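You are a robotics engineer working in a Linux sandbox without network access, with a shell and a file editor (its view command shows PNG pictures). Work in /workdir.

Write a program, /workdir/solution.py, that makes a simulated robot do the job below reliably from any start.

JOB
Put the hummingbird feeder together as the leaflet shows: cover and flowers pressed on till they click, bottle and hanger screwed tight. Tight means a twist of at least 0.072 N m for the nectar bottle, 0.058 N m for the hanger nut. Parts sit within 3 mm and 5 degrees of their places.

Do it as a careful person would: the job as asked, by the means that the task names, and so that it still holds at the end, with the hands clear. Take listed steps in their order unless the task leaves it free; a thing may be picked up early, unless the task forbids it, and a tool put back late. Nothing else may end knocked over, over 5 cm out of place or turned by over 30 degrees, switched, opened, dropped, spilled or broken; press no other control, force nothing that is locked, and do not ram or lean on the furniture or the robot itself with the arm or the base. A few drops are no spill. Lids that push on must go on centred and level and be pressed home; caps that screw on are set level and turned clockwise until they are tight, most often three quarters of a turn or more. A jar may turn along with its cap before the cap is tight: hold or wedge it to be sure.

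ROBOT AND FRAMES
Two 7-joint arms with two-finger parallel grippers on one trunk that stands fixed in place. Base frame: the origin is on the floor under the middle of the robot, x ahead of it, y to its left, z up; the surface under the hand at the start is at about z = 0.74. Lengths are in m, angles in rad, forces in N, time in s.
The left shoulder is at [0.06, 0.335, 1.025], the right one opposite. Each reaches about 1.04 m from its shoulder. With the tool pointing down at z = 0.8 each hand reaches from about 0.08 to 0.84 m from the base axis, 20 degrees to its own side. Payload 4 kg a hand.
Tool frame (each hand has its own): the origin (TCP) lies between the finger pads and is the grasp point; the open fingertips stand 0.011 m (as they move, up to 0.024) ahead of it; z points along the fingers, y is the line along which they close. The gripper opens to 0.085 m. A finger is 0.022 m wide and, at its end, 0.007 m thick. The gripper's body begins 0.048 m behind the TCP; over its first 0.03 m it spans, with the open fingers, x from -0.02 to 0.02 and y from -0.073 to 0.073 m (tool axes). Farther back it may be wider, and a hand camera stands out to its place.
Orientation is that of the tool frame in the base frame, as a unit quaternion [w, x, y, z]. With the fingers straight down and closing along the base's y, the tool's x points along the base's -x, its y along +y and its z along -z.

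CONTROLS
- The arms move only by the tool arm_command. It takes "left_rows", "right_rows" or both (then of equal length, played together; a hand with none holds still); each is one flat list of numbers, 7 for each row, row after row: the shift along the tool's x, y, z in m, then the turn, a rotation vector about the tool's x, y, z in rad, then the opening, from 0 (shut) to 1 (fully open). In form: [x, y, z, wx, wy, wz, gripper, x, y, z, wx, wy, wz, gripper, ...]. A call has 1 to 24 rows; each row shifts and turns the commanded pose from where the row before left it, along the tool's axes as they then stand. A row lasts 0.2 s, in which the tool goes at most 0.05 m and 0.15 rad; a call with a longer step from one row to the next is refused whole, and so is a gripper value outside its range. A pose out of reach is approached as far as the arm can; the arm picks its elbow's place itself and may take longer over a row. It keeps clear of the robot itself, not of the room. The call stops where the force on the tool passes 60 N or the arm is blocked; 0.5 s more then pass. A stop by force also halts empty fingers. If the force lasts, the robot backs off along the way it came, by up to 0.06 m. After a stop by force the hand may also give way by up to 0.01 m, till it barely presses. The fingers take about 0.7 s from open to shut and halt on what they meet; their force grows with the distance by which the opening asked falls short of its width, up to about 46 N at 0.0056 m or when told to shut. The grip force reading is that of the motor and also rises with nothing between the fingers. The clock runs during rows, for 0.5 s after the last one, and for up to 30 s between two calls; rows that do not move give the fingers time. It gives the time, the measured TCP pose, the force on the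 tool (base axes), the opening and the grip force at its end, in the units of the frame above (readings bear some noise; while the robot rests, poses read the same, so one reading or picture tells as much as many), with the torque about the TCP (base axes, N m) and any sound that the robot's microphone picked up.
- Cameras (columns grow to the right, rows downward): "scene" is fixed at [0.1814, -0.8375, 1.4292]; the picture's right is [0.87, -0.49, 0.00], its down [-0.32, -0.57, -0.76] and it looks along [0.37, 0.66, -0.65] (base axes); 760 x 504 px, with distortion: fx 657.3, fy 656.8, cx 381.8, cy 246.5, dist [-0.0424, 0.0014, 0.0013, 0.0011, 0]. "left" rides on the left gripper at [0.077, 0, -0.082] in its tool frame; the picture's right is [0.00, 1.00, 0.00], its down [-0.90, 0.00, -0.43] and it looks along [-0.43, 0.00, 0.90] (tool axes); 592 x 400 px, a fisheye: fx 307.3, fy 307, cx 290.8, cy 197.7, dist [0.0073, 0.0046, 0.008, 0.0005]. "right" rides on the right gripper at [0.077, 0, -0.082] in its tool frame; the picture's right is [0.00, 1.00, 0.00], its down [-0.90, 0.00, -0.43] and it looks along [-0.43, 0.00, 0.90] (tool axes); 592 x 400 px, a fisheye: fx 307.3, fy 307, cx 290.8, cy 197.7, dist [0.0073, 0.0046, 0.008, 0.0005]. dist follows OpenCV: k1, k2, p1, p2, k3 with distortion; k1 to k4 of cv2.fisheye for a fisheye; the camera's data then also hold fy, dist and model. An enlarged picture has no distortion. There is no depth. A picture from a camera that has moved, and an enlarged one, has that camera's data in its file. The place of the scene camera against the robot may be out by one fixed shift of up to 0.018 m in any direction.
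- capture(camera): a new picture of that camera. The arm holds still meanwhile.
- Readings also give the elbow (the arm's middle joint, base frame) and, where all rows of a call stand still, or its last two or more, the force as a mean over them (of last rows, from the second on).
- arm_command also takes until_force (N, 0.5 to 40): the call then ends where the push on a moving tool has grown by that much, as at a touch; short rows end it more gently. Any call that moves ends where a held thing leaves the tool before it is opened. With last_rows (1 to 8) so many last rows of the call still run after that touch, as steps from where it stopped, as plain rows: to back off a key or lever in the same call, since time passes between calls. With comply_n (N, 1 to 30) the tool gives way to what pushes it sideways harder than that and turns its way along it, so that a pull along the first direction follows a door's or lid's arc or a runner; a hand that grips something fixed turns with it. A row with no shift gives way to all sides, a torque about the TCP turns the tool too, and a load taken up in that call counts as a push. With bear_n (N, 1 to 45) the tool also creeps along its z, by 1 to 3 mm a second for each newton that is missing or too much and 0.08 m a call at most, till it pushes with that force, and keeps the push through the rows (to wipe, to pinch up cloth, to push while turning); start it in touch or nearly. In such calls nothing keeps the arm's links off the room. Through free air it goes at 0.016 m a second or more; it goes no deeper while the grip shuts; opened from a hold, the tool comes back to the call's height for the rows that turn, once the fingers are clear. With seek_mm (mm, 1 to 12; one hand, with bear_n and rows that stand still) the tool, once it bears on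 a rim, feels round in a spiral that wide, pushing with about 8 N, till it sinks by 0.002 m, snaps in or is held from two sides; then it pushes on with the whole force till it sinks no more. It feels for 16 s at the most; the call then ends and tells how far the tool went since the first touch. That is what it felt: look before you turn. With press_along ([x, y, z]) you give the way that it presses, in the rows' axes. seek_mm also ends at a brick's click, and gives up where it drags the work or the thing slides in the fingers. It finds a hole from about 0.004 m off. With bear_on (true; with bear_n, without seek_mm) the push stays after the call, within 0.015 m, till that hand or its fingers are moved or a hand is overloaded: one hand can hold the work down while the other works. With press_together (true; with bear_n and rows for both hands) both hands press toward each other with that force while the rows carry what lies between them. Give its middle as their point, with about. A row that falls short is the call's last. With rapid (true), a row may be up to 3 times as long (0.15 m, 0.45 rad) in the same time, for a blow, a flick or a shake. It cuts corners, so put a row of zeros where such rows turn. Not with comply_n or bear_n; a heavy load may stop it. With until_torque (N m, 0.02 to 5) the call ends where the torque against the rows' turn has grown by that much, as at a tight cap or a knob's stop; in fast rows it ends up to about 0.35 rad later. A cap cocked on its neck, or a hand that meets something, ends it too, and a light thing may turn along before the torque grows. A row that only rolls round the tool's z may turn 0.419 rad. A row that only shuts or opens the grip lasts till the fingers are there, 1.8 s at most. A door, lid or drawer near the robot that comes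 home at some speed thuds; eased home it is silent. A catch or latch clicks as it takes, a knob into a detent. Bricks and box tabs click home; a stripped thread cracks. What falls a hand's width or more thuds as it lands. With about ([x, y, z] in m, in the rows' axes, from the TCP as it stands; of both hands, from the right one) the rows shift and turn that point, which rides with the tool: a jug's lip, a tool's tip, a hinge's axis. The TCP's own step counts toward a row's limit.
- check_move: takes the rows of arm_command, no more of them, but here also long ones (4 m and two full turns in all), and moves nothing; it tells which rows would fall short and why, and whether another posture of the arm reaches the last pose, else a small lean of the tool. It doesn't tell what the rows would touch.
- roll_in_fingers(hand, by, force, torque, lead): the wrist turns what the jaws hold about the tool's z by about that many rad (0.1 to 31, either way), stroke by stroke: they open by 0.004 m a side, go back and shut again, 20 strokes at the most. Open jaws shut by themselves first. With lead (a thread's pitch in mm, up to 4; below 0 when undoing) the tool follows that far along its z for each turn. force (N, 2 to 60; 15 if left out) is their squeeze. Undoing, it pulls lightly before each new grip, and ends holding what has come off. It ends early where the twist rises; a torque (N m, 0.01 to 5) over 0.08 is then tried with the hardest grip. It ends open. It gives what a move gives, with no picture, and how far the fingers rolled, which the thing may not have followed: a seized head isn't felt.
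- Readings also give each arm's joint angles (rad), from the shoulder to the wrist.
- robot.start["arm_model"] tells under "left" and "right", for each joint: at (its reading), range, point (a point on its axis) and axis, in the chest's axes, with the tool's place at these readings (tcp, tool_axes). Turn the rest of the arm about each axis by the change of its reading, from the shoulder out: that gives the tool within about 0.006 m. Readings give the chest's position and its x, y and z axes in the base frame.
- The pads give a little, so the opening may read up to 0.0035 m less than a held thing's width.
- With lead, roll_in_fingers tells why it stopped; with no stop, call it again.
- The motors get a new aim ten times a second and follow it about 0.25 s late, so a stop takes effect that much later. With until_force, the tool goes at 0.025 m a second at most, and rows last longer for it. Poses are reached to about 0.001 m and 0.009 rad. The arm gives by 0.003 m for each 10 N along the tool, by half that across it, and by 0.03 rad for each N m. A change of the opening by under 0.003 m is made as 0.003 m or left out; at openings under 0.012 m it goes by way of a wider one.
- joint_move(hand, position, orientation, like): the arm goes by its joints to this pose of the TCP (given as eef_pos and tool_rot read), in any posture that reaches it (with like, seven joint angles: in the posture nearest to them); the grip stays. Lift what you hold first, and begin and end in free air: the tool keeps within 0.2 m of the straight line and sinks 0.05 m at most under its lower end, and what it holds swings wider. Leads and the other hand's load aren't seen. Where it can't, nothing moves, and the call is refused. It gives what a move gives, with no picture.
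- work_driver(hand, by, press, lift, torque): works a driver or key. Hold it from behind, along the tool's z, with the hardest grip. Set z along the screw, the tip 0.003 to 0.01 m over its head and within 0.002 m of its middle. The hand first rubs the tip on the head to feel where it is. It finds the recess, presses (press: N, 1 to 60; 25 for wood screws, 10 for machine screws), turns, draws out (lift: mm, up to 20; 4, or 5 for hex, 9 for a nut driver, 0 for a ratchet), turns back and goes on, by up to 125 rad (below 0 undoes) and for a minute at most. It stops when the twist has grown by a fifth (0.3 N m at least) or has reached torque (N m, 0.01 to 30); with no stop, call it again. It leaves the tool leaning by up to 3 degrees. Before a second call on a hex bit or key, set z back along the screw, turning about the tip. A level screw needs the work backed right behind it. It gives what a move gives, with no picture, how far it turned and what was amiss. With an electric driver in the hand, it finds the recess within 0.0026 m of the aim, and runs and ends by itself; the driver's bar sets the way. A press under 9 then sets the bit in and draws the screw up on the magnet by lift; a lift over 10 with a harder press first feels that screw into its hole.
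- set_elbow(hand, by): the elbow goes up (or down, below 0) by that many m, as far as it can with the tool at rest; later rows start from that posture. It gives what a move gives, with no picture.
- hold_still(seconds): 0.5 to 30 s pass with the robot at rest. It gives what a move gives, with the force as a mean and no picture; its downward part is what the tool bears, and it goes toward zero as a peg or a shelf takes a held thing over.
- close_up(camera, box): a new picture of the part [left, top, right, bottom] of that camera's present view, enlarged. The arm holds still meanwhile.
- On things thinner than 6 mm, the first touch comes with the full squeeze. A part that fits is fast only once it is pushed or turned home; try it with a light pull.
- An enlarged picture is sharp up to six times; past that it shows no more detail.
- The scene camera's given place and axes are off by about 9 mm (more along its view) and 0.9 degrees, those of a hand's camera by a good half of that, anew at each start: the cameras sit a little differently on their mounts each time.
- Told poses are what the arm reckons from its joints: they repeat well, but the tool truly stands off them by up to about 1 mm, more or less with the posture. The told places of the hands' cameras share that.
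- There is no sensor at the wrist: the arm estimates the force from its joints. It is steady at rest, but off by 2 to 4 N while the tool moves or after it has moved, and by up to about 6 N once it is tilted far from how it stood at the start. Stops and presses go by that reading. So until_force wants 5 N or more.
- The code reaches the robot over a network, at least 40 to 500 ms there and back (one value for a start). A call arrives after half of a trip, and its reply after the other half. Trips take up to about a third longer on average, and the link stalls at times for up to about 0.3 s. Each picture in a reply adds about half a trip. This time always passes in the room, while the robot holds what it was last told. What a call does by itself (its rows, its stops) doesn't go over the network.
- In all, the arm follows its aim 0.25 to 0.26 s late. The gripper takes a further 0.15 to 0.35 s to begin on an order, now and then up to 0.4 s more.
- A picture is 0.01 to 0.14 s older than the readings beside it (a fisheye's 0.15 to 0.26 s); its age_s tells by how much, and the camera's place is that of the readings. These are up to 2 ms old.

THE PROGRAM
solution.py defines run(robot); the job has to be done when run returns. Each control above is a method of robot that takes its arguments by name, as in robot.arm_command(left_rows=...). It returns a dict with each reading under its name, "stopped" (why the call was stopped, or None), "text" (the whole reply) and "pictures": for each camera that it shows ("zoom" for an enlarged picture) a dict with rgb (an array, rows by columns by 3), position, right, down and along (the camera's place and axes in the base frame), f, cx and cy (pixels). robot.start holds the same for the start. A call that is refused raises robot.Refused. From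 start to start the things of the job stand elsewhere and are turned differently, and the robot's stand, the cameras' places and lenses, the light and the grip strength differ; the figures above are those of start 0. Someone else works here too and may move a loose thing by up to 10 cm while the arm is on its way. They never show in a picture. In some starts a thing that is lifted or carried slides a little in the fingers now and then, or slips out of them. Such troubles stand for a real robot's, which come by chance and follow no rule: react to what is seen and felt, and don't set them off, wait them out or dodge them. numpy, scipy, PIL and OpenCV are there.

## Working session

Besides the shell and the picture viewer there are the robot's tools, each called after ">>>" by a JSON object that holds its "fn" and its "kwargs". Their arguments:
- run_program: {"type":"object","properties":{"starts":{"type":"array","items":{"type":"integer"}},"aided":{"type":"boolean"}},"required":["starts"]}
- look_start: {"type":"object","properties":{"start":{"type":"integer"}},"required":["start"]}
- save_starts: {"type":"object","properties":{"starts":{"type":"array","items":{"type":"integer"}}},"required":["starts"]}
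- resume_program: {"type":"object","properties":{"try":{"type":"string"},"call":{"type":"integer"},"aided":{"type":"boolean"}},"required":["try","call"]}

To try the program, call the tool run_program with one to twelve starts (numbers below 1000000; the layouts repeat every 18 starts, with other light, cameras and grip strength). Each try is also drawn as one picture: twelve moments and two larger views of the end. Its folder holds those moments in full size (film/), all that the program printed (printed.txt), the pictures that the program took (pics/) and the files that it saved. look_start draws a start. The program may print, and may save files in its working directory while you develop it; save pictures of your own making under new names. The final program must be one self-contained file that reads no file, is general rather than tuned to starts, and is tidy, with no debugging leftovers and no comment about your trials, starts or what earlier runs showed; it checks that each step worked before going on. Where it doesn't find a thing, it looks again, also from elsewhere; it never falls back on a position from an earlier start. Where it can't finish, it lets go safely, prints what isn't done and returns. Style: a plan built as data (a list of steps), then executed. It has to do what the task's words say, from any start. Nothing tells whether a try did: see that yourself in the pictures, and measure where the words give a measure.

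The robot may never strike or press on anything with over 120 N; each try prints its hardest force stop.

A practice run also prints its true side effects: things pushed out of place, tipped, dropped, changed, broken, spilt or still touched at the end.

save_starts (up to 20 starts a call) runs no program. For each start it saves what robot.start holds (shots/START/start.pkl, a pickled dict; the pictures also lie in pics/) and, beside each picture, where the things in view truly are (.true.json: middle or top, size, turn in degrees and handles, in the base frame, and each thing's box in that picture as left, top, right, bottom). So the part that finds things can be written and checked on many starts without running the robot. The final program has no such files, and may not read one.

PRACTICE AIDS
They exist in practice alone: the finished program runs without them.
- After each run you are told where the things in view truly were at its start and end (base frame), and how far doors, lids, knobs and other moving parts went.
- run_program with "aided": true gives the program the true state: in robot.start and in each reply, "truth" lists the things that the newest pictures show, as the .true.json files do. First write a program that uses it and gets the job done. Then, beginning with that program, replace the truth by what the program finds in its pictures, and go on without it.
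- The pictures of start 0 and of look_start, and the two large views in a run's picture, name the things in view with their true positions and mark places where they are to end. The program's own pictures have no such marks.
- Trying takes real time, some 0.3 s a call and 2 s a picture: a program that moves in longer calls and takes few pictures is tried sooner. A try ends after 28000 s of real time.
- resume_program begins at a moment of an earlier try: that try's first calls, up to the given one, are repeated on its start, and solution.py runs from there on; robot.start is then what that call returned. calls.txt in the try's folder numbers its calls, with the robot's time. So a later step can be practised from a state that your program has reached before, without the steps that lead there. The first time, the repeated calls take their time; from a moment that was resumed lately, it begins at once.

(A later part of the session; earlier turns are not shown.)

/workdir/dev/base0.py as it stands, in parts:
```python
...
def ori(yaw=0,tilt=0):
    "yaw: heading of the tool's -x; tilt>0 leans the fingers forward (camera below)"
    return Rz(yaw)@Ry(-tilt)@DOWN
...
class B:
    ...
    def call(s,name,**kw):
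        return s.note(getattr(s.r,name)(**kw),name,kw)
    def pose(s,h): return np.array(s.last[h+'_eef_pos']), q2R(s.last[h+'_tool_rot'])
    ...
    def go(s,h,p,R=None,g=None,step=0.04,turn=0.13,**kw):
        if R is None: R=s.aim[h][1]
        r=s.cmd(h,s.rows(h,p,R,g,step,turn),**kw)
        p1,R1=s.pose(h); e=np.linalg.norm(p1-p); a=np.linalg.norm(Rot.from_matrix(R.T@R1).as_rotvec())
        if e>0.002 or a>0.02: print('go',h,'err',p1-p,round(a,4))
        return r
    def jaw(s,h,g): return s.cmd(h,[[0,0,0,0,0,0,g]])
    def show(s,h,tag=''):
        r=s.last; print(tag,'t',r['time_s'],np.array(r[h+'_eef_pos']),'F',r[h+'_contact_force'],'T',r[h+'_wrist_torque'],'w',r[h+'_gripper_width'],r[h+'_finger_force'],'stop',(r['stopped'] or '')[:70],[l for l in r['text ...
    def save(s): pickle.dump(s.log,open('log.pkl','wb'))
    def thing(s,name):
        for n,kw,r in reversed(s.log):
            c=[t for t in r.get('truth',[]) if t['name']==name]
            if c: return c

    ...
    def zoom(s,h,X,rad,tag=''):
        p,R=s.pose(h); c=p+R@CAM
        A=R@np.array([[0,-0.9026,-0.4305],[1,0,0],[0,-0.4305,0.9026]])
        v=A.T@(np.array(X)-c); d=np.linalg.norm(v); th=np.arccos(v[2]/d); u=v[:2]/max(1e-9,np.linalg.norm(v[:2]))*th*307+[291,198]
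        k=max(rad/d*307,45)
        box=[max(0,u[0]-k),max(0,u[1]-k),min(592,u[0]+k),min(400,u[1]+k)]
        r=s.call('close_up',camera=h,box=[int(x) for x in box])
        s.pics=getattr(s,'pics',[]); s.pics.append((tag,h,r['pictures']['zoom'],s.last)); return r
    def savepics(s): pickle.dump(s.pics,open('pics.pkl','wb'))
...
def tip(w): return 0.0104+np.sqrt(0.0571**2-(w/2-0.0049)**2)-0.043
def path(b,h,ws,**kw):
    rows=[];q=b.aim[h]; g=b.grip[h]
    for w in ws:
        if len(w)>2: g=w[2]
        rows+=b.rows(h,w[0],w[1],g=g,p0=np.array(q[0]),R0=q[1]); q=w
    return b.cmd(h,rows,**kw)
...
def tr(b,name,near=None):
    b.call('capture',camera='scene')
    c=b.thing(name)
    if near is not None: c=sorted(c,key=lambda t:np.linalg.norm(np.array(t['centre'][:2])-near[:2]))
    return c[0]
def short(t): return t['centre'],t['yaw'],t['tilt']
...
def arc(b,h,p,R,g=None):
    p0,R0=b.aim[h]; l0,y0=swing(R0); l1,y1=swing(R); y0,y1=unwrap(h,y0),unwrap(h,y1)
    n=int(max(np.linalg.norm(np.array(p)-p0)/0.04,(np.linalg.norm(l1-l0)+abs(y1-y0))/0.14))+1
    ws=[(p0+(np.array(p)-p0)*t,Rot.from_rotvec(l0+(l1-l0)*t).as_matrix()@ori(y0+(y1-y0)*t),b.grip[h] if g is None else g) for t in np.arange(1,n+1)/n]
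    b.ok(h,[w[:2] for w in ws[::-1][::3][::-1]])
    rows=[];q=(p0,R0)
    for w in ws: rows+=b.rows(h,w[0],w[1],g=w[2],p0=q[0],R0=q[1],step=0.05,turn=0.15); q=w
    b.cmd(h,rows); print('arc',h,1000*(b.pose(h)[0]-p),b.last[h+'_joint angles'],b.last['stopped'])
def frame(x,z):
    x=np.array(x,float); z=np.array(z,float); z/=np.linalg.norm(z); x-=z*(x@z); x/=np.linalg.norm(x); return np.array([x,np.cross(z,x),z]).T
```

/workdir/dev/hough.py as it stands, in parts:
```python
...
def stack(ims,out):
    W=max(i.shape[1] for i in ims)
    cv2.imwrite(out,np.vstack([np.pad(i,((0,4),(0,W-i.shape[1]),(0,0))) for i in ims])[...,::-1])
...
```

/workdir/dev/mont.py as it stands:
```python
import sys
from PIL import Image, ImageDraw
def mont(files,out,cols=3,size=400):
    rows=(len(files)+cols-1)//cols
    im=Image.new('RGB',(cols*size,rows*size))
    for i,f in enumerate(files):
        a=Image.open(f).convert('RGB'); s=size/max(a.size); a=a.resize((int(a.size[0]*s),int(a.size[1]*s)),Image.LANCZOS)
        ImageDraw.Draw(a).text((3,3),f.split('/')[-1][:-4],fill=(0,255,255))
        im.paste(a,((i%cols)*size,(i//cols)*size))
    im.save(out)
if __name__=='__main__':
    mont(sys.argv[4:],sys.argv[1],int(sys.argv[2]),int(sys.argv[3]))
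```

>>> {"fn": "resume_program", "kwargs": {"try": "014_start0", "call": 259, "aided": true}}

```text
start 0: the program ran to its end; ended at 516 s after 78 calls; force stops 0; side effects: none; picture: runs/015_start0/film.png
truly, at the start (base frame, m): feeder basin middle [0.565, -0.093, 0.754], turned 106.0 degrees; perch ring middle [0.592, 0.154, 0.747], turned -82.0 degrees; bottle seal middle [0.348, 0.043, 0.744], turned 19.0 degrees; rain guard middle [0.555, -0.487, 0.757], turned 106.0 degrees; ant moat middle [0.36, 0.14, 0.75], turned -116.0 degrees; basin cover middle [0.59, -0.272, 0.756], turned -98.0 degrees; feeder flower middle [0.421, -0.021, 0.751], turned -92.0 degrees; feeder flower middle [0.332, -0.085, 0.751], turned -121.0 degrees; feeder flower middle [0.335, -0.404, 0.751], turned -162.0 degrees; feeder flower middle [0.443, -0.129, 0.751], turned 30.0 degrees; feeder flower middle [0.373, -0.132, 0.751], turned 9.0 degrees; feeder flower middle [0.45, -0.075, 0.751], turned -143.0 degrees; nectar bottle middle [0.389, 0.348, 0.769], turned 166.0 degrees; hanger nut middle [0.513, 0.368, 0.748], turned -44.0 degrees; flower holder middle [0.435, -0.295, 0.749], turned -90.0 degrees; leaflet middle [0.81, -0.142, 0.873], turned -88.0 degrees
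truly, at the end (base frame, m): feeder basin middle [0.567, -0.084, 0.754], turned -94.0 degrees; perch ring middle [0.566, -0.084, 0.753], turned 81.0 degrees; bottle seal middle [0.567, -0.085, 0.776], turned 173.0 degrees; rain guard middle [0.567, -0.084, 0.899], turned 104.0 degrees; ant moat middle [0.568, -0.084, 0.926], turned -115.0 degrees; basin cover middle [0.567, -0.084, 0.777], turned 61.0 degrees; feeder flower middle [0.589, -0.045, 0.772], turned 68.0 degrees; feeder flower middle [0.544, -0.046, 0.774], turned 40.0 degrees; feeder flower middle [0.522, -0.085, 0.772], turned -1.0 degrees; feeder flower middle [0.546, -0.123, 0.774], turned -170.0 degrees; feeder flower middle [0.591, -0.123, 0.774], turned 168.0 degrees; feeder flower middle [0.612, -0.084, 0.774], turned 16.0 degrees; nectar bottle middle [0.567, -0.084, 0.862], turned -65.0 degrees; hanger nut middle [0.513, 0.368, 0.748], turned -44.0 degrees; flower holder middle [0.435, -0.295, 0.749], turned -90.0 degrees; leaflet middle [0.81, -0.142, 0.873], turned -88.0 degrees
re': [0.36, 0.14, 0.75], 'size': [0.044, 0.044, 0.02], 'yaw': -116.0, 'tilt': 0, 'foot_top_z': [0.74, 0.76]}
arc left [-0.2 -0.5  0.3] [-0.298, 0.302, -1.107, 1.735, 0.283, 1.285, 1.745] None
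grip t 485.0 [0.3596 0.1398 0.7688] F [-0.1, -0.1, 1.3] T [-0.15, 0.02, 0.05] w 0.044 45.4 stop  []
([0.36, 0.14, 1.011], -116.0, 0)
{'name': 'nectar bottle', 'centre': [0.567, -0.086, 0.862], 'size': [0.058, 0.058, 0.164], 'yaw': -65.0, 'tilt': 0, 'foot_top_z': [0.78, 0.944]}
arc left [-0.4    -0.5    -0.3832] [0.559, 1.03, -0.724, 0.433, 0.618, 1.775, 1.772] None
([0.567, -0.086, 0.983], -116.0, 0) [ 0.5666 -0.0865  1.0018]
go left err [ 0.0003 -0.0002  0.0706] 0.0065
off 0.004 t 492.9 [ 0.5673 -0.0822  0.9728] F [0.1, 0.3, 1.9] T [-0.06, 0.13, 0.17] w 0.044 45.1 stop stopped in row 4 (left hand): the force on the tool changed by as much []
[0.3    3.8    0.6168] ([0.568, -0.082, 0.954], -116.0, 1) ([0.567, -0.086, 0.862], -65.0, 0)
go left err [-0.0002 -0.0006  0.0697] 0.0049
off 0.003 t 496.2 [ 0.5668 -0.0836  0.9719] F [1.0, 0.2, 0.7] T [-0.14, 0.22, 0.06] w 0.044 45.3 stop stopped in row 4 (left hand): the force on the tool changed by as much []
[-0.2     2.4    -0.2832] ([0.567, -0.083, 0.953], -116.0, 1) ([0.567, -0.086, 0.862], -65.0, 0)
go left err [-0.0001 -0.0005  0.0686] 0.0069
off 0.002 t 499.7 [ 0.5669 -0.0845  0.9708] F [0.1, -0.4, -1.7] T [-0.17, 0.06, -0.04] w 0.0436 45.3 stop stopped in row 4 (left hand): the force on the tool changed by as much []
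[-0.1     1.5    -1.3832] ([0.567, -0.084, 0.952], -116.0, 1) ([0.567, -0.085, 0.862], -65.0, 0)
go left err [0.     0.0007 0.0427] 0.0102
off 0.001 t 504.2 [ 0.567  -0.0843  0.9449] F [-0.4, -1.3, 1.0] T [0.0, -0.1, 0.07] w 0.0436 45.1 stop stopped in row 9 (left hand): the force on the tool changed by as much []
[  0.       1.7    -27.2832] ([0.567, -0.084, 0.926], -116.0, 1) ([0.567, -0.084, 0.862], -65.0, 0)
go left err [0.0004 0.0002 0.0681] 0.0028
off 0 t 507.6 [ 0.5674 -0.0858  0.9703] F [0.2, -1.4, 1.8] T [0.1, 0.1, 0.13] w 0.0436 45.2 stop stopped in row 4 (left hand): the force on the tool changed by as much []
[ 0.4     0.2    -1.8832] ([0.568, -0.085, 0.952], -116.0, 1) ([0.567, -0.084, 0.862], -65.0, 0)
{'name': 'ant moat', 'centre': [0.568, -0.084, 0.926], 'size': [0.044, 0.044, 0.02], 'yaw': -115.0, 'tilt': 0, 'foot_top_z': [0.916, 0.936]}
calls 77
{'name': 'hanger nut', 'centre': [0.513, 0.368, 0.748], 'size': [0.029, 0.021, 0.039], 'yaw': -44.0, 'tilt': 108, 'foot_top_z': [0.731, 0.764]}
```

```bash
cd /workdir; cat runs/015_start0/printed.txt | cut -c1-220 | head -40
```

```text
go right err [-0.0008 -0.0012 -0.0102] 0.0114
[0.019, 0.846, -1.1, 1.026, 0.742, 1.623, 0.599]
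{'name': 'rain guard', 'centre': [0.555, -0.487, 0.757], 'size': [0.112, 0.112, 0.034], 'yaw': 106.0, 'tilt': 0, 'foot_top_z': [0.74, 0.774]}
arc right [-1.7 -0.3 -0.9] [-0.881, 0.906, -1.45, 1.192, 0.906, 1.71, 2.033] None
grip t 439.0 [ 0.5539 -0.4864  0.788 ] F [0.7, 0.0, -0.8] T [0.18, 0.05, 0.01] w 0.0256 45.9 stop  []
([0.555, -0.487, 0.997], 106.0, 0)
{'name': 'nectar bottle', 'centre': [0.567, -0.086, 0.862], 'size': [0.058, 0.058, 0.164], 'yaw': -65.0, 'tilt': 0, 'foot_top_z': [0.78, 0.944]}
arc right [-0.3    -0.2    -1.8732] [-0.012, 0.911, -1.269, 1.023, 0.862, 1.686, 1.407] None
([0.568, -0.088, 0.99], 106.0, 0) [ 0.5667 -0.0862  1.0203]
go right err [ 0.0007 -0.0017  0.0495] 0.0021
off 0.004 t 448.9 [ 0.5677 -0.0837  0.9717] F [1.4, 1.6, 0.2] T [-0.18, 0.11, 0.02] w 0.0252 45.6 stop stopped in row 7 (right hand): the force on the tool changed by as muc []
[  0.7      2.3    -20.4732] ([0.568, -0.084, 0.941], 106.0, 1) ([0.568, -0.085, 0.862], -65.0, 0)
go right err [-0.0001  0.0005  0.0491] 0.0
off 0.003 t 453.1 [ 0.5669 -0.0825  0.9713] F [-0.2, 1.0, -1.4] T [-0.15, -0.06, 0.02] w 0.0252 46.6 stop stopped in row 8 (right hand): the force on the tool changed by as muc []
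[ -0.1      3.5    -20.8732] ([0.567, -0.083, 0.94], 105.0, 1) ([0.567, -0.084, 0.862], -65.0, 0)
go right err [0.     0.0004 0.008 ] 0.0028
off 0.002 t 459.1 [ 0.567  -0.0836  0.9302] F [-0.3, 1.8, 0.3] T [-0.18, -0.07, -0.03] w 0.0252 45.6 stop stopped in row 16 (right hand): the force on the tool changed by as mu []
[  0.       2.4    -61.9732] ([0.567, -0.084, 0.899], 105.0, 0) ([0.567, -0.084, 0.862], -65.0, 0)
go right err [-0.0006  0.0004  0.0078] 0.0034
off 0.001 t 465.0 [ 0.5664 -0.0846  0.93  ] F [-0.2, 2.4, -0.1] T [-0.35, 0.09, 0.13] w 0.0252 45.8 stop stopped in row 16 (right hand): the force on the tool changed by as mu []
[ -0.6      1.4    -62.1732] ([0.567, -0.085, 0.899], 105.0, 0) ([0.567, -0.085, 0.862], -65.0, 0)
go right err [ 0.0002 -0.0001  0.0078] 0.0
off 0 t 471.2 [ 0.5672 -0.0861  0.93  ] F [-0.8, 1.4, 0.8] T [-0.28, -0.13, 0.07] w 0.0252 45.9 stop stopped in row 16 (right hand): the force on the tool changed by as mu []
[  0.2     -0.1    -62.1732] ([0.567, -0.087, 0.899], 104.0, 1) ([0.567, -0.086, 0.862], -65.0, 0)
{'name': 'rain guard', 'centre': [0.567, -0.087, 0.899], 'size': [0.112, 0.112, 0.034], 'yaw': 104.0, 'tilt': 1, 'foot_top_z': [0.882, 0.917]}
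{'name': 'ant moat', 'centre': [0.36, 0.14, 0.75], 'size': [0.044, 0.044, 0.02], 'yaw': -116.0, 'tilt': 0, 'foot_top_z': [0.74, 0.76]}
arc left [-0.2 -0.5  0.3] [-0.298, 0.302, -1.107, 1.735, 0.283, 1.285, 1.745] None
grip t 485.0 [0.3596 0.1398 0.7688] F [-0.1, -0.1, 1.3] T [-0.15, 0.02, 0.05] w 0.044 45.4 stop  []
([0.36, 0.14, 1.011], -116.0, 0)
{'name': 'nectar bottle', 'centre': [0.567, -0.086, 0.862], 'size': [0.058, 0.058, 0.164], 'yaw': -65.0, 'tilt': 0, 'foot_top_z': [0.78, 0.944]}
arc left [-0.4    -0.5    -0.3832] [0.559, 1.03, -0.724, 0.433, 0.618, 1.775, 1.772] None
([0.567, -0.086, 0.983], -116.0, 0) [ 0.5666 -0.0865  1.0018]
go left err [ 0.0003 -0.0002  0.0706] 0.0065
off 0.004 t 492.9 [ 0.5673 -0.0822  0.9728] F [0.1, 0.3, 1.9] T [-0.06, 0.13, 0.17] w 0.044 45.1 stop stopped in row 4 (left hand): the force on the tool changed by as much []
[0.3    3.8    0.6168] ([0.568, -0.082, 0.954], -116.0, 1) ([0.567, -0.086, 0.862], -65.0, 0)
go left err [-0.0002 -0.0006  0.0697] 0.0049
off 0.003 t 496.2 [ 0.5668 -0.0836  0.9719] F [1.0, 0.2, 0.7] T [-0.14, 0.22, 0.06] w 0.044 45.3 stop stopped in row 4 (left hand): the force on the tool changed by as much []
[-0.2     2.4    -0.2832] ([0.567, -0.083, 0.953], -116.0, 1) ([0.567, -0.086, 0.862], -65.0, 0)
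go left err [-0.0001 -0.0005  0.0686] 0.0069
off 0.002 t 499.7 [ 0.5669 -0.0845  0.9708] F [0.1, -0.4, -1.7] T [-0.17, 0.06, -0.04] w 0.0436 45.3 stop stopped in row 4 (left hand): the force on the tool changed by as much []
```

```bash
cd /workdir; tail -2 runs/015_start0/calls.txt; cat dev/base0.py > solution.py; cat >> solution.py <<'E'
def run(robot):
    b=B(robot); D=np.radians; G=lambda w:w/0.085
    b.grip={'left':0.7,'right':0.47}; h='left'
    s=tr(b,'hanger nut'); psi=D(s['yaw']-90); el=D(-18.8)
    a=np.array([np.cos(psi)*np.cos(el),np.sin(psi)*np.cos(el),np.sin(el)])
    base=np.array(s['centre'])-0.0195*a; print(base)
    R=np.array([a,np.cross(frame(a,[0,0,-1])[:,2],a)/np.cos(el),np.zeros(3)]).T; R[:,2]=np.cross(R[:,0],R[:,1]); print(R)
    c=base+0.003*a; g=c-R[:,2]*(tip(0.021)-0.007)
    arc(b,h,g-0.08*R[:,2],R,G(0.04)); b.zoom(h,c,0.04,'pre'); b.go(h,g,step=0.01,until_force=6); b.jaw(h,0); b.show(h,'grip'); b.go(h,g+[0,0,0.11]); print(short(tr(b,'hanger nut')))
    H=np.array([0.40,0.08,0.90]); R=frame([0,0,1],[0.4,-0.92,0])
    arc(b,h,H,R); b.zoom(h,H+R[:,2]*0.017+[0,0,0.015],0.035,'held')
    s=tr(b,'hanger nut'); print(s, H+R[:,2]*(tip(0.021)-0.007))
    h='right'; g=np.array(s['centre'])+[0,0,-0.0195+0.017+tip(0.005)]; R=ori(D(23-90))
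    arc(b,h,g+[0,0,0.06],R,G(0.022)); b.zoom(h,s['centre'],0.04,'receiver'); b.call('capture',camera='scene')
    b.go(h,g,step=0.01,until_force=6); b.jaw(h,0); b.show(h,'take')
    b.jaw('left',G(0.05)); p,R=b.aim['left']; b.go('left',p-R[:,2]*0.06)
    s=tr(b,'hanger nut'); print(s,b.pose(h)[0]); b.zoom(h,s['centre'],0.035,'own'); b.zoom('left',s['centre'],0.035,'other')
    off=b.pose(h)[0]-s['centre']
    b.go('left',p-R[:,2]*0.14)
    arc(b,'left',[0.4,0.35,0.95],ori(D(60)))
    bt=tr(b,'nectar bottle'); print(bt)
    t=np.array([*bt['centre'][:2],bt['foot_top_z'][1]+0.0195])+off
    b.go(h,[*b.aim[h][0][:2],1.0]); b.go(h,t+[0,0,0.02]); print(short(tr(b,'hanger nut')))
    print('calls',len(b.log)-1)
    for o in (0.004,0.003,0.002,0.001,0):
        b.go(h,t+[0,o,0.005]); b.go(h,t+[0,o,-0.02],step=0.004,until_force=6); b.show(h,f'off {o}'); print(1000*(b.pose(h)[0]-t),short(tr(b,'hanger nut')),short(b.thing('nectar bottle')[0]))
        if o: b.go(h,b.pose(h)[0]+[0,0,0.01]); print(short(tr(b,'hanger nut')))
    print('calls',len(b.log)-1)
    b.save(); b.savepics()
E
```

```text
336 515.7 s arm_command
337 515.9 s capture
```

>>> {"fn": "resume_program", "kwargs": {"try": "015_start0", "call": 337, "aided": true}}

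```text
start 0: the program ran to its end; ended at 567 s after 53 calls; force stops 0; side effects: none; picture: runs/016_start0/film.png
truly, at the start (base frame, m): feeder basin middle [0.565, -0.093, 0.754], turned 106.0 degrees; perch ring middle [0.592, 0.154, 0.747], turned -82.0 degrees; bottle seal middle [0.348, 0.043, 0.744], turned 19.0 degrees; rain guard middle [0.555, -0.487, 0.757], turned 106.0 degrees; ant moat middle [0.36, 0.14, 0.75], turned -116.0 degrees; basin cover middle [0.59, -0.272, 0.756], turned -98.0 degrees; feeder flower middle [0.421, -0.021, 0.751], turned -92.0 degrees; feeder flower middle [0.332, -0.085, 0.751], turned -121.0 degrees; feeder flower middle [0.335, -0.404, 0.751], turned -162.0 degrees; feeder flower middle [0.443, -0.129, 0.751], turned 30.0 degrees; feeder flower middle [0.373, -0.132, 0.751], turned 9.0 degrees; feeder flower middle [0.45, -0.075, 0.751], turned -143.0 degrees; nectar bottle middle [0.389, 0.348, 0.769], turned 166.0 degrees; hanger nut middle [0.513, 0.368, 0.748], turned -44.0 degrees; flower holder middle [0.435, -0.295, 0.749], turned -90.0 degrees; leaflet middle [0.81, -0.142, 0.873], turned -88.0 degrees
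truly, at the end (base frame, m): feeder basin middle [0.581, -0.047, 0.754], turned -88.0 degrees; perch ring middle [0.582, -0.047, 0.753], turned 86.0 degrees; bottle seal middle [0.581, -0.048, 0.776], turned 180.0 degrees; rain guard middle [0.556, -0.487, 0.757], turned 102.0 degrees; ant moat middle [0.534, -0.182, 0.75], turned -84.0 degrees; basin cover middle [0.581, -0.047, 0.777], turned 67.0 degrees; feeder flower middle [0.599, -0.006, 0.772], turned 74.0 degrees; feeder flower middle [0.554, -0.012, 0.774], turned 46.0 degrees; feeder flower middle [0.537, -0.053, 0.772], turned 5.0 degrees; feeder flower middle [0.564, -0.089, 0.774], turned -164.0 degrees; feeder flower middle [0.608, -0.084, 0.774], turned 174.0 degrees; feeder flower middle [0.626, -0.042, 0.774], turned 22.0 degrees; nectar bottle middle [0.581, -0.047, 0.862], turned -55.0 degrees; hanger nut middle [0.39, 0.107, 0.748], turned 3.0 degrees; leaflet middle [0.81, -0.142, 0.873], turned -88.0 degrees
108)
arc left [ 0.1 -0.5  0.9] [-1.049, 1.955, -1.162, 2.482, 0.36, -0.344, 1.772] None
{'name': 'hanger nut', 'centre': [0.407, 0.064, 0.917], 'size': [0.029, 0.021, 0.039], 'yaw': 23.0, 'tilt': 0, 'foot_top_z': [0.898, 0.937]} [0.4069 0.0642 0.9   ]
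arc right [-0.2     0.6    -0.7495] [0.349, 0.777, -1.07, 1.23, 0.667, 1.499, 0.642] None
go right err [0.0006 0.0003 0.0104] 0.0045
take t 535.6 [0.406 0.064 0.956] F [-0.5, 0.7, 0.9] T [-0.29, 0.03, -0.02] w 0.0 35.9 stop stopped in row 1 (right hand): the held thing left the tool; the comma []
{'name': 'hanger nut', 'centre': [0.39, 0.107, 0.748], 'size': [0.029, 0.021, 0.039], 'yaw': 3.0, 'tilt': 108, 'foot_top_z': [0.731, 0.764]} [0.4066 0.064  0.9548]
arc left [0.8 0.1 0.3] [-0.988, 0.497, -1.295, 1.953, 0.543, 1.105, 1.562] None
{'name': 'nectar bottle', 'centre': [0.581, -0.047, 0.862], 'size': [0.058, 0.058, 0.164], 'yaw': -55.0, 'tilt': 0, 'foot_top_z': [0.78, 0.944]}
go right err [-0.0275  0.0224 -0.029 ] 0.0053
([0.39, 0.107, 0.748], 3.0, 108)
calls 30
go right err [-0.0256  0.0167 -0.0127] 0.0045
off 0.004 t 552.1 [ 0.5971 -0.0863  1.1495] F [1.0, 2.3, -1.9] T [-0.45, 0.23, 0.13] w 0.0 33.0 stop  []
[ -0.5   3.7 -20.8] ([0.39, 0.107, 0.748], 3.0, 108) ([0.581, -0.047, 0.862], -55.0, 0)
go right err [-0.0002 -0.0001 -0.0096] 0.0028
([0.39, 0.107, 0.748], 3.0, 108)
go right err [-0.0012  0.0001 -0.0222] 0.0089
off 0.003 t 555.5 [ 0.5977 -0.0874  1.1513] F [1.1, 0.9, -0.8] T [-0.04, 0.23, 0.01] w 0.0 33.3 stop  []
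[  0.1   2.6 -19. ] ([0.39, 0.107, 0.748], 3.0, 108) ([0.581, -0.047, 0.862], -55.0, 0)
go right err [-0.0011 -0.0004 -0.0066] 0.002
([0.39, 0.107, 0.748], 3.0, 108)
go right err [-0.0027 -0.0001 -0.0146] 0.0113
off 0.002 t 559.1 [ 0.5975 -0.0886  1.1499] F [0.1, 1.7, 1.5] T [-0.22, -0.07, -0.13] w 0.0 33.1 stop  []
[ -0.1   1.4 -20.4] ([0.39, 0.107, 0.748], 3.0, 108) ([0.581, -0.047, 0.862], -55.0, 0)
([0.39, 0.107, 0.748], 3.0, 108)
go right err [-0.0004 -0.0009 -0.0133] 0.0102
off 0.001 t 562.7 [ 0.5976 -0.0897  1.15  ] F [0.4, 1.1, -0.6] T [-0.04, -0.08, -0.02] w 0.0 32.9 stop  []
[  0.    0.3 -20.3] ([0.39, 0.107, 0.748], 3.0, 108) ([0.581, -0.047, 0.862], -55.0, 0)
([0.39, 0.107, 0.748], 3.0, 108)
go right err [-0.0013  0.0001 -0.009 ] 0.0082
go right err [-0.0017 -0.0004 -0.0094] 0.0101
off 0 t 567.0 [ 0.5959 -0.0904  1.1409] F [1.3, 3.0, -0.6] T [-0.39, 0.26, -0.09] w 0.0 33.1 stop  []
[ -1.7  -0.4 -29.4] ([0.39, 0.107, 0.748], 3.0, 108) ([0.581, -0.047, 0.862], -55.0, 0)
calls 53
```

```bash
cd /workdir; cat runs/016_start0/printed.txt | cut -c1-220 | head -22; ls runs/016_start0/pics | grep zoom.png
```

```text
[0.5258 0.3813 0.7543]
[[-0.6576 -0.7193  0.2239]
 [-0.681   0.6947  0.2318]
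 [-0.3223  0.     -0.9466]]
arc left [ 0.2148 -0.3974 -0.4551] [-0.15, 0.52, -0.36, 2.04, 0.867, 0.586, 1.461] None
grip t 520.6 [0.5197 0.3745 0.7699] F [0.7, -0.8, 0.1] T [-0.05, 0.17, 0.14] w 0.0208 45.5 stop  []
([0.513, 0.368, 0.858], -44.0, 108)
arc left [ 0.1 -0.5  0.9] [-1.049, 1.955, -1.162, 2.482, 0.36, -0.344, 1.772] None
{'name': 'hanger nut', 'centre': [0.407, 0.064, 0.917], 'size': [0.029, 0.021, 0.039], 'yaw': 23.0, 'tilt': 0, 'foot_top_z': [0.898, 0.937]} [0.4069 0.0642 0.9   ]
arc right [-0.2     0.6    -0.7495] [0.349, 0.777, -1.07, 1.23, 0.667, 1.499, 0.642] None
go right err [0.0006 0.0003 0.0104] 0.0045
take t 535.6 [0.406 0.064 0.956] F [-0.5, 0.7, 0.9] T [-0.29, 0.03, -0.02] w 0.0 35.9 stop stopped in row 1 (right hand): the held thing left the tool; the comma []
{'name': 'hanger nut', 'centre': [0.39, 0.107, 0.748], 'size': [0.029, 0.021, 0.039], 'yaw': 3.0, 'tilt': 108, 'foot_top_z': [0.731, 0.764]} [0.4066 0.064  0.9548]
arc left [0.8 0.1 0.3] [-0.988, 0.497, -1.295, 1.953, 0.543, 1.105, 1.562] None
{'name': 'nectar bottle', 'centre': [0.581, -0.047, 0.862], 'size': [0.058, 0.058, 0.164], 'yaw': -55.0, 'tilt': 0, 'foot_top_z': [0.78, 0.944]}
go right err [-0.0275  0.0224 -0.029 ] 0.0053
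([0.39, 0.107, 0.748], 3.0, 108)
calls 30
go right err [-0.0256  0.0167 -0.0127] 0.0045
off 0.004 t 552.1 [ 0.5971 -0.0863  1.1495] F [1.0, 2.3, -1.9] T [-0.45, 0.23, 0.13] w 0.0 33.0 stop  []
[ -0.5   3.7 -20.8] ([0.39, 0.107, 0.748], 3.0, 108) ([0.581, -0.047, 0.862], -55.0, 0)
go right err [-0.0002 -0.0001 -0.0096] 0.0028
393_zoom.png
400_zoom.png
404_zoom.png
411_zoom.png
412_zoom.png
```

```bash
cd /workdir/runs/016_start0/pics; ls | grep png | sed -n 1,100p | tr '\n' ' ' | tail -c 700; python3 ../../../dev/mont.py /tmp/m.png 3 380 393_zoom.png 400_zoom.png 404_zoom.png
```

```text
389_scene.png 390_scene.png 393_zoom.png 397_scene.png 400_zoom.png 401_scene.png 404_zoom.png 405_scene.png 410_scene.png 411_zoom.png 412_zoom.png 416_scene.png 419_scene.png 422_scene.png 424_scene.png 427_scene.png 429_scene.png 432_scene.png 434_scene.png 437_scene.png 439_scene.png 442_scene.png 
```

View /tmp/m.png

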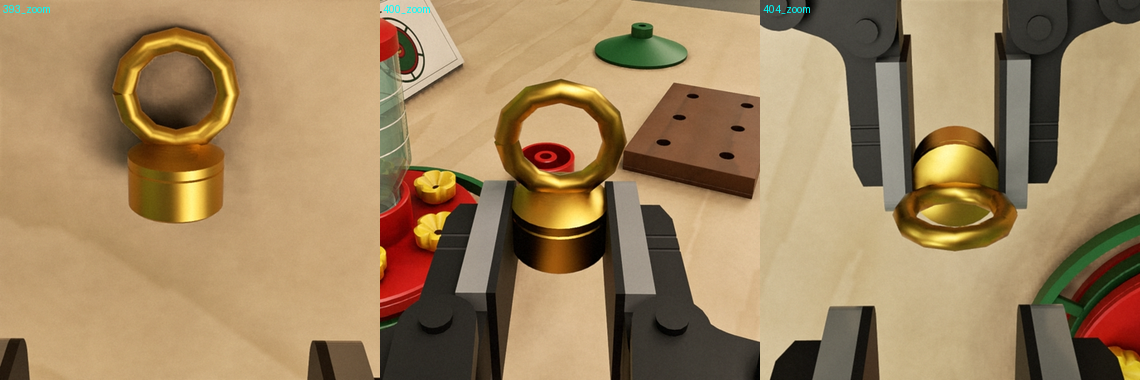

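```bash
cd /workdir; cat > dev/lay.py <<'E'
import json,glob,numpy as np,cv2,pickle
def things(s):
    T={}
    for f in glob.glob(f'/workdir/shots/{s}/pics/*.true.json'):
        d=json.load(open(f)); d=d if isinstance(d,list) else d.get('things',d)
        for t in d: T[(t['name'],tuple(t['centre']))]=t
    return list(T.values())
RAD={'feeder basin':66,'perch ring':87,'bottle seal':19,'rain guard':56,'ant moat':22,'basin cover':64,'feeder flower':13,'hanger nut':18}
if __name__=='__main__':
    ims=[]
    for s in range(18):
        im=np.full((215,330,3),230,np.uint8); P=lambda x,y:(int(165-y*240),int(265-x*240))
        for sy in (0.335,-0.335): cv2.circle(im,P(0.06,sy),int(0.66*240),(180,180,180),1); cv2.circle(im,P(0.06,sy),int(0.715*240),(200,200,200),1)
        for t in things(s):
            x,y,_=t['centre']; n=t['name']; c={'feeder basin':(0,0,255),'perch ring':(0,130,0),'bottle seal':(255,0,0),'rain guard':(0,200,0),'ant moat':(0,0,160),'basin cover':(120,120,255),'feeder flower':(0,190,220),'hanger nut':(0,0,0)}.get(n,(90,90,90))
            if n in RAD: cv2.circle(im,P(x,y),int(RAD[n]*0.24),c,2 if n=='perch ring' else -1)
            else:
                a=np.radians(t['yaw']); sx,sy=t['size'][:2]
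                if n=='nectar bottle': sx,sy=0.164,0.058
                q=[P(x+u*sx/2*np.cos(a)-v*sy/2*np.sin(a),y+u*sx/2*np.sin(a)+v*sy/2*np.cos(a)) for u,v in((1,1),(1,-1),(-1,-1),(-1,1))]
                cv2.polylines(im,[np.array(q)],True,(200,150,0) if n=='nectar bottle' else c,2)
        cv2.putText(im,f'{s} n={len(things(s))}',(3,14),0,0.45,(0,0,0)); im[-1]=0; im[:,-1]=0; ims.append(im)
    ims+=[ims[0]*0]*2
    cv2.imwrite('/tmp/lay.png',np.vstack([np.hstack(ims[i:i+4]) for i in range(0,20,4)]))
E
python3 dev/lay.py; python3 -c "
import sys; sys.path.insert(0,'dev')
from lay import *
for t in things(3): print(t)" | tail -4
```

```text
{'name': 'feeder flower', 'centre': [0.752, -0.083, 0.751], 'size': [0.024, 0.023, 0.022], 'yaw': 83.0, 'tilt': 0, 'foot_top_z': [0.74, 0.763], 'box': [95, 286, 111, 303]}
{'name': 'nectar bottle', 'centre': [0.547, 0.494, 0.769], 'size': [0.058, 0.058, 0.164], 'yaw': -162.0, 'tilt': 89, 'foot_top_z': [0.739, 0.798], 'box': [447, 129, 492, 246]}
{'name': 'hanger nut', 'centre': [0.405, 0.359, 0.748], 'size': [0.029, 0.021, 0.039], 'yaw': 32.0, 'tilt': 108, 'foot_top_z': [0.731, 0.764], 'box': [364, 54, 402, 87]}
{'name': 'flower holder', 'centre': [0.485, -0.145, 0.749], 'size': [0.15, 0.1, 0.018], 'yaw': -90.0, 'tilt': 0, 'foot_top_z': [0.74, 0.758], 'box': [-9, 110, 81, 185]}
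```

View /tmp/lay.png

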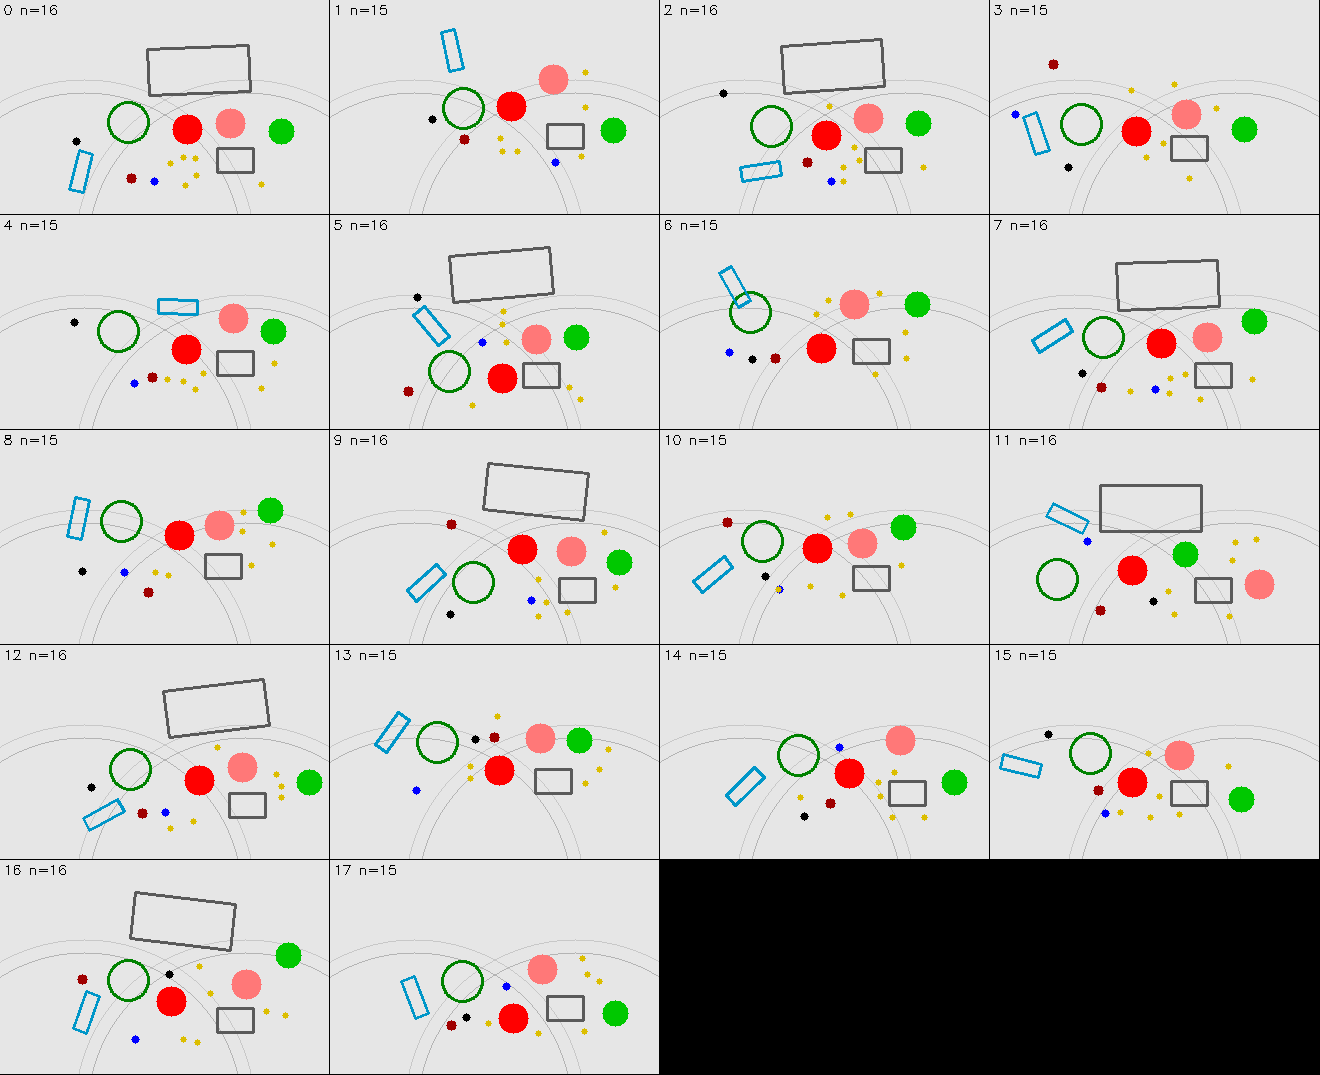

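```bash
cd /workdir; python3 - <<'E'
import sys; sys.path.insert(0,'dev')
from lay import *
def pts(t):
    x,y,_=t['centre']; n=t['name']; a=np.radians(t['yaw'])
    if n in RAD:
        k=np.linspace(0,6.283,90); return np.stack([x+RAD[n]/1000*np.cos(k),y+RAD[n]/1000*np.sin(k)],1)
    sx,sy=t['size'][:2]
    if n=='nectar bottle':
        # axis toward rod = yaw-180
        u=np.linspace(-0.082,0.082,60); r=np.where(u<-0.068,0.0185,np.where(u<0.03,0.028,np.where(u<0.038,0.012,0.004)))
        q=np.vstack([np.stack([-u,r],1),np.stack([-u,-r],1)])
    else:
        k=np.linspace(-1,1,60); q=np.vstack([np.stack([k,0*k+s],1) for s in(1,-1)]+[np.stack([0*k+s,k],1) for s in(1,-1)])*[sx/2,sy/2]
    return q@np.array([[np.cos(a),np.sin(a)],[-np.sin(a),np.cos(a)]])+[x,y]
for s in range(18):
    T=things(s); P=[pts(t) for t in T]; out=[]
    for i in range(len(T)):
        for j in range(i):
            d=np.linalg.norm(P[i][:,None]-P[j][None],axis=2).min()
            lim=0.05 if 'feeder basin' in (T[i]['name'],T[j]['name']) or 'leaflet' in (T[i]['name'],T[j]['name']) else 0.03
            if d<lim: out.append((round(d*1000),T[i]['name'].split()[-1],T[j]['name'].split()[-1]))
    b=[t for t in T if t['name']=='feeder basin'][0]['centre']
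    print(s,b[:2],round(np.hypot(b[0]-0.06,b[1]-0.335),3),round(np.hypot(b[0]-0.06,b[1]+0.335),3),sorted(out))
E
ls shots/6/pics; python3 dev/mont.py /tmp/m.png 2 592 shots/6/pics/000_left.png shots/6/pics/000_scene.png
```

```text
0 [0.565, -0.093] 0.662 0.56 [(28, 'flower', 'flower'), (37, 'flower', 'basin'), (48, 'flower', 'basin')]
1 [0.662, -0.068] 0.724 0.659 [(19, 'holder', 'flower'), (21, 'moat', 'ring'), (47, 'ring', 'basin')]
2 [0.541, -0.005] 0.589 0.583 [(15, 'holder', 'flower'), (21, 'flower', 'seal'), (29, 'flower', 'flower'), (42, 'flower', 'basin'), (49, 'flower', 'basin'), (50, 'moat', 'basin')]
3 [0.556, 0.079] 0.558 0.646 [(22, 'holder', 'flower'), (29, 'holder', 'cover'), (37, 'flower', 'basin'), (46, 'flower', 'basin')]
4 [0.544, -0.09] 0.644 0.542 [(28, 'flower', 'moat'), (44, 'flower', 'basin')]
5 [0.422, -0.031] 0.515 0.473 [(23, 'holder', 'basin'), (26, 'flower', 'flower'), (27, 'holder', 'flower'), (45, 'leaflet', 'flower')]
6 [0.549, 0.013] 0.585 0.6 [(1, 'bottle', 'ring')]
7 [0.567, -0.029] 0.624 0.592 [(27, 'flower', 'seal'), (45, 'leaflet', 'ring')]
8 [0.665, -0.059] 0.722 0.665 [(24, 'flower', 'cover'), (28, 'holder', 'flower'), (41, 'cover', 'basin')]
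9 [0.605, -0.114] 0.706 0.588 [(29, 'holder', 'flower')]
10 [0.609, 0.031] 0.628 0.66 [(3, 'flower', 'seal')]
11 [0.52, 0.093] 0.52 0.628 [(25, 'bottle', 'seal'), (39, 'leaflet', 'guard')]
12 [0.54, -0.145] 0.679 0.516 [(23, 'flower', 'flower'), (26, 'flower', 'flower')]
13 [0.581, -0.017] 0.629 0.61 [(24, 'flower', 'flower'), (40, 'flower', 'basin'), (46, 'flower', 'basin')]
14 [0.569, -0.101] 0.67 0.56 [(23, 'holder', 'flower'), (24, 'holder', 'flower'), (30, 'flower', 'flower'), (31, 'seal', 'basin'), (49, 'flower', 'basin')]
15 [0.533, 0.092] 0.532 0.637 [(24, 'holder', 'flower'), (48, 'flower', 'basin')]
16 [0.515, -0.028] 0.582 0.549 [(27, 'nut', 'basin'), (47, 'ring', 'basin')]
17 [0.444, -0.076] 0.562 0.463 [(29, 'flower', 'basin'), (42, 'flower', 'basin')]
000_left.json
000_left.png
000_left.true.json
000_right.json
000_right.png
000_right.true.json
000_scene.json
000_scene.png
000_scene.true.json
```

View /tmp/m.png

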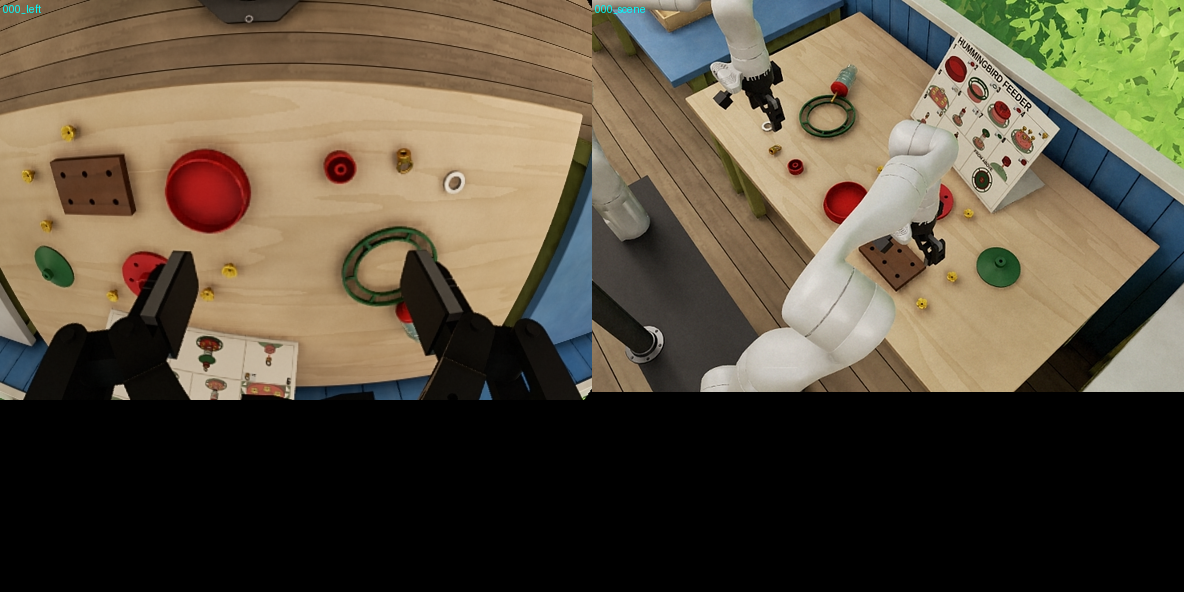

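```bash
cd /workdir; python3 - <<'E'
import pickle,glob,cv2,numpy as np
for r in ('005_start0','006_start0','007_start0','008_start0','009_start0','015_start0'):
    try: P=pickle.load(open(f'runs/{r}/pics.pkl','rb'))
    except Exception as e: print(r,e); continue
    print(r,[(i,p[0]) for i,p in enumerate(P)])
E
```

```text
005_start0 [(0, 'cover on')]
006_start0 [Errno 2] No such file or directory: 'runs/006_start0/pics.pkl'
007_start0 [(0, 'flower in hand'), (1, 'over hole'), (2, 'flower in hand'), (3, 'flower in hand'), (4, 'flower in hand'), (5, 'flower in hand'), (6, 'flower in hand'), (7, 'seal in hand'), (8, 'seal in')]
008_start0 [(0, 'hand 0'), (1, 'hand 0'), (2, 'hand -90'), (3, 'hand -90'), (4, 'above bottle'), (5, 'bottle in hand')]
009_start0 [(0, 'seal in hand'), (1, 'seal in hand'), (2, 'seal in hand'), (3, 'seal in hand'), (4, 'seal in hand')]
015_start0 [(0, 'rain guard'), (1, 'rain guard'), (2, 'ant moat'), (3, 'ant moat')]
```

```bash
cd /workdir; python3 - <<'E'
import pickle,glob,cv2,numpy as np
L=[('005_start0',0),('007_start0',0),('007_start0',1),('007_start0',7),('007_start0',8),('015_start0',0),('015_start0',2),('015_start0',3)]
ims=[]
for r,i in L:
    im=pickle.load(open(f'runs/{r}/pics.pkl','rb'))[i][2]['rgb']; c=np.zeros((592,592,3),np.uint8); c[:im.shape[0],:im.shape[1]]=im
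    ims.append(cv2.resize(c,(340,340),interpolation=cv2.INTER_AREA)[...,::-1])
cv2.imwrite('/tmp/m.png',np.vstack([np.hstack(ims[:4]),np.hstack(ims[4:])]))
E
```

```text
(no output)
```

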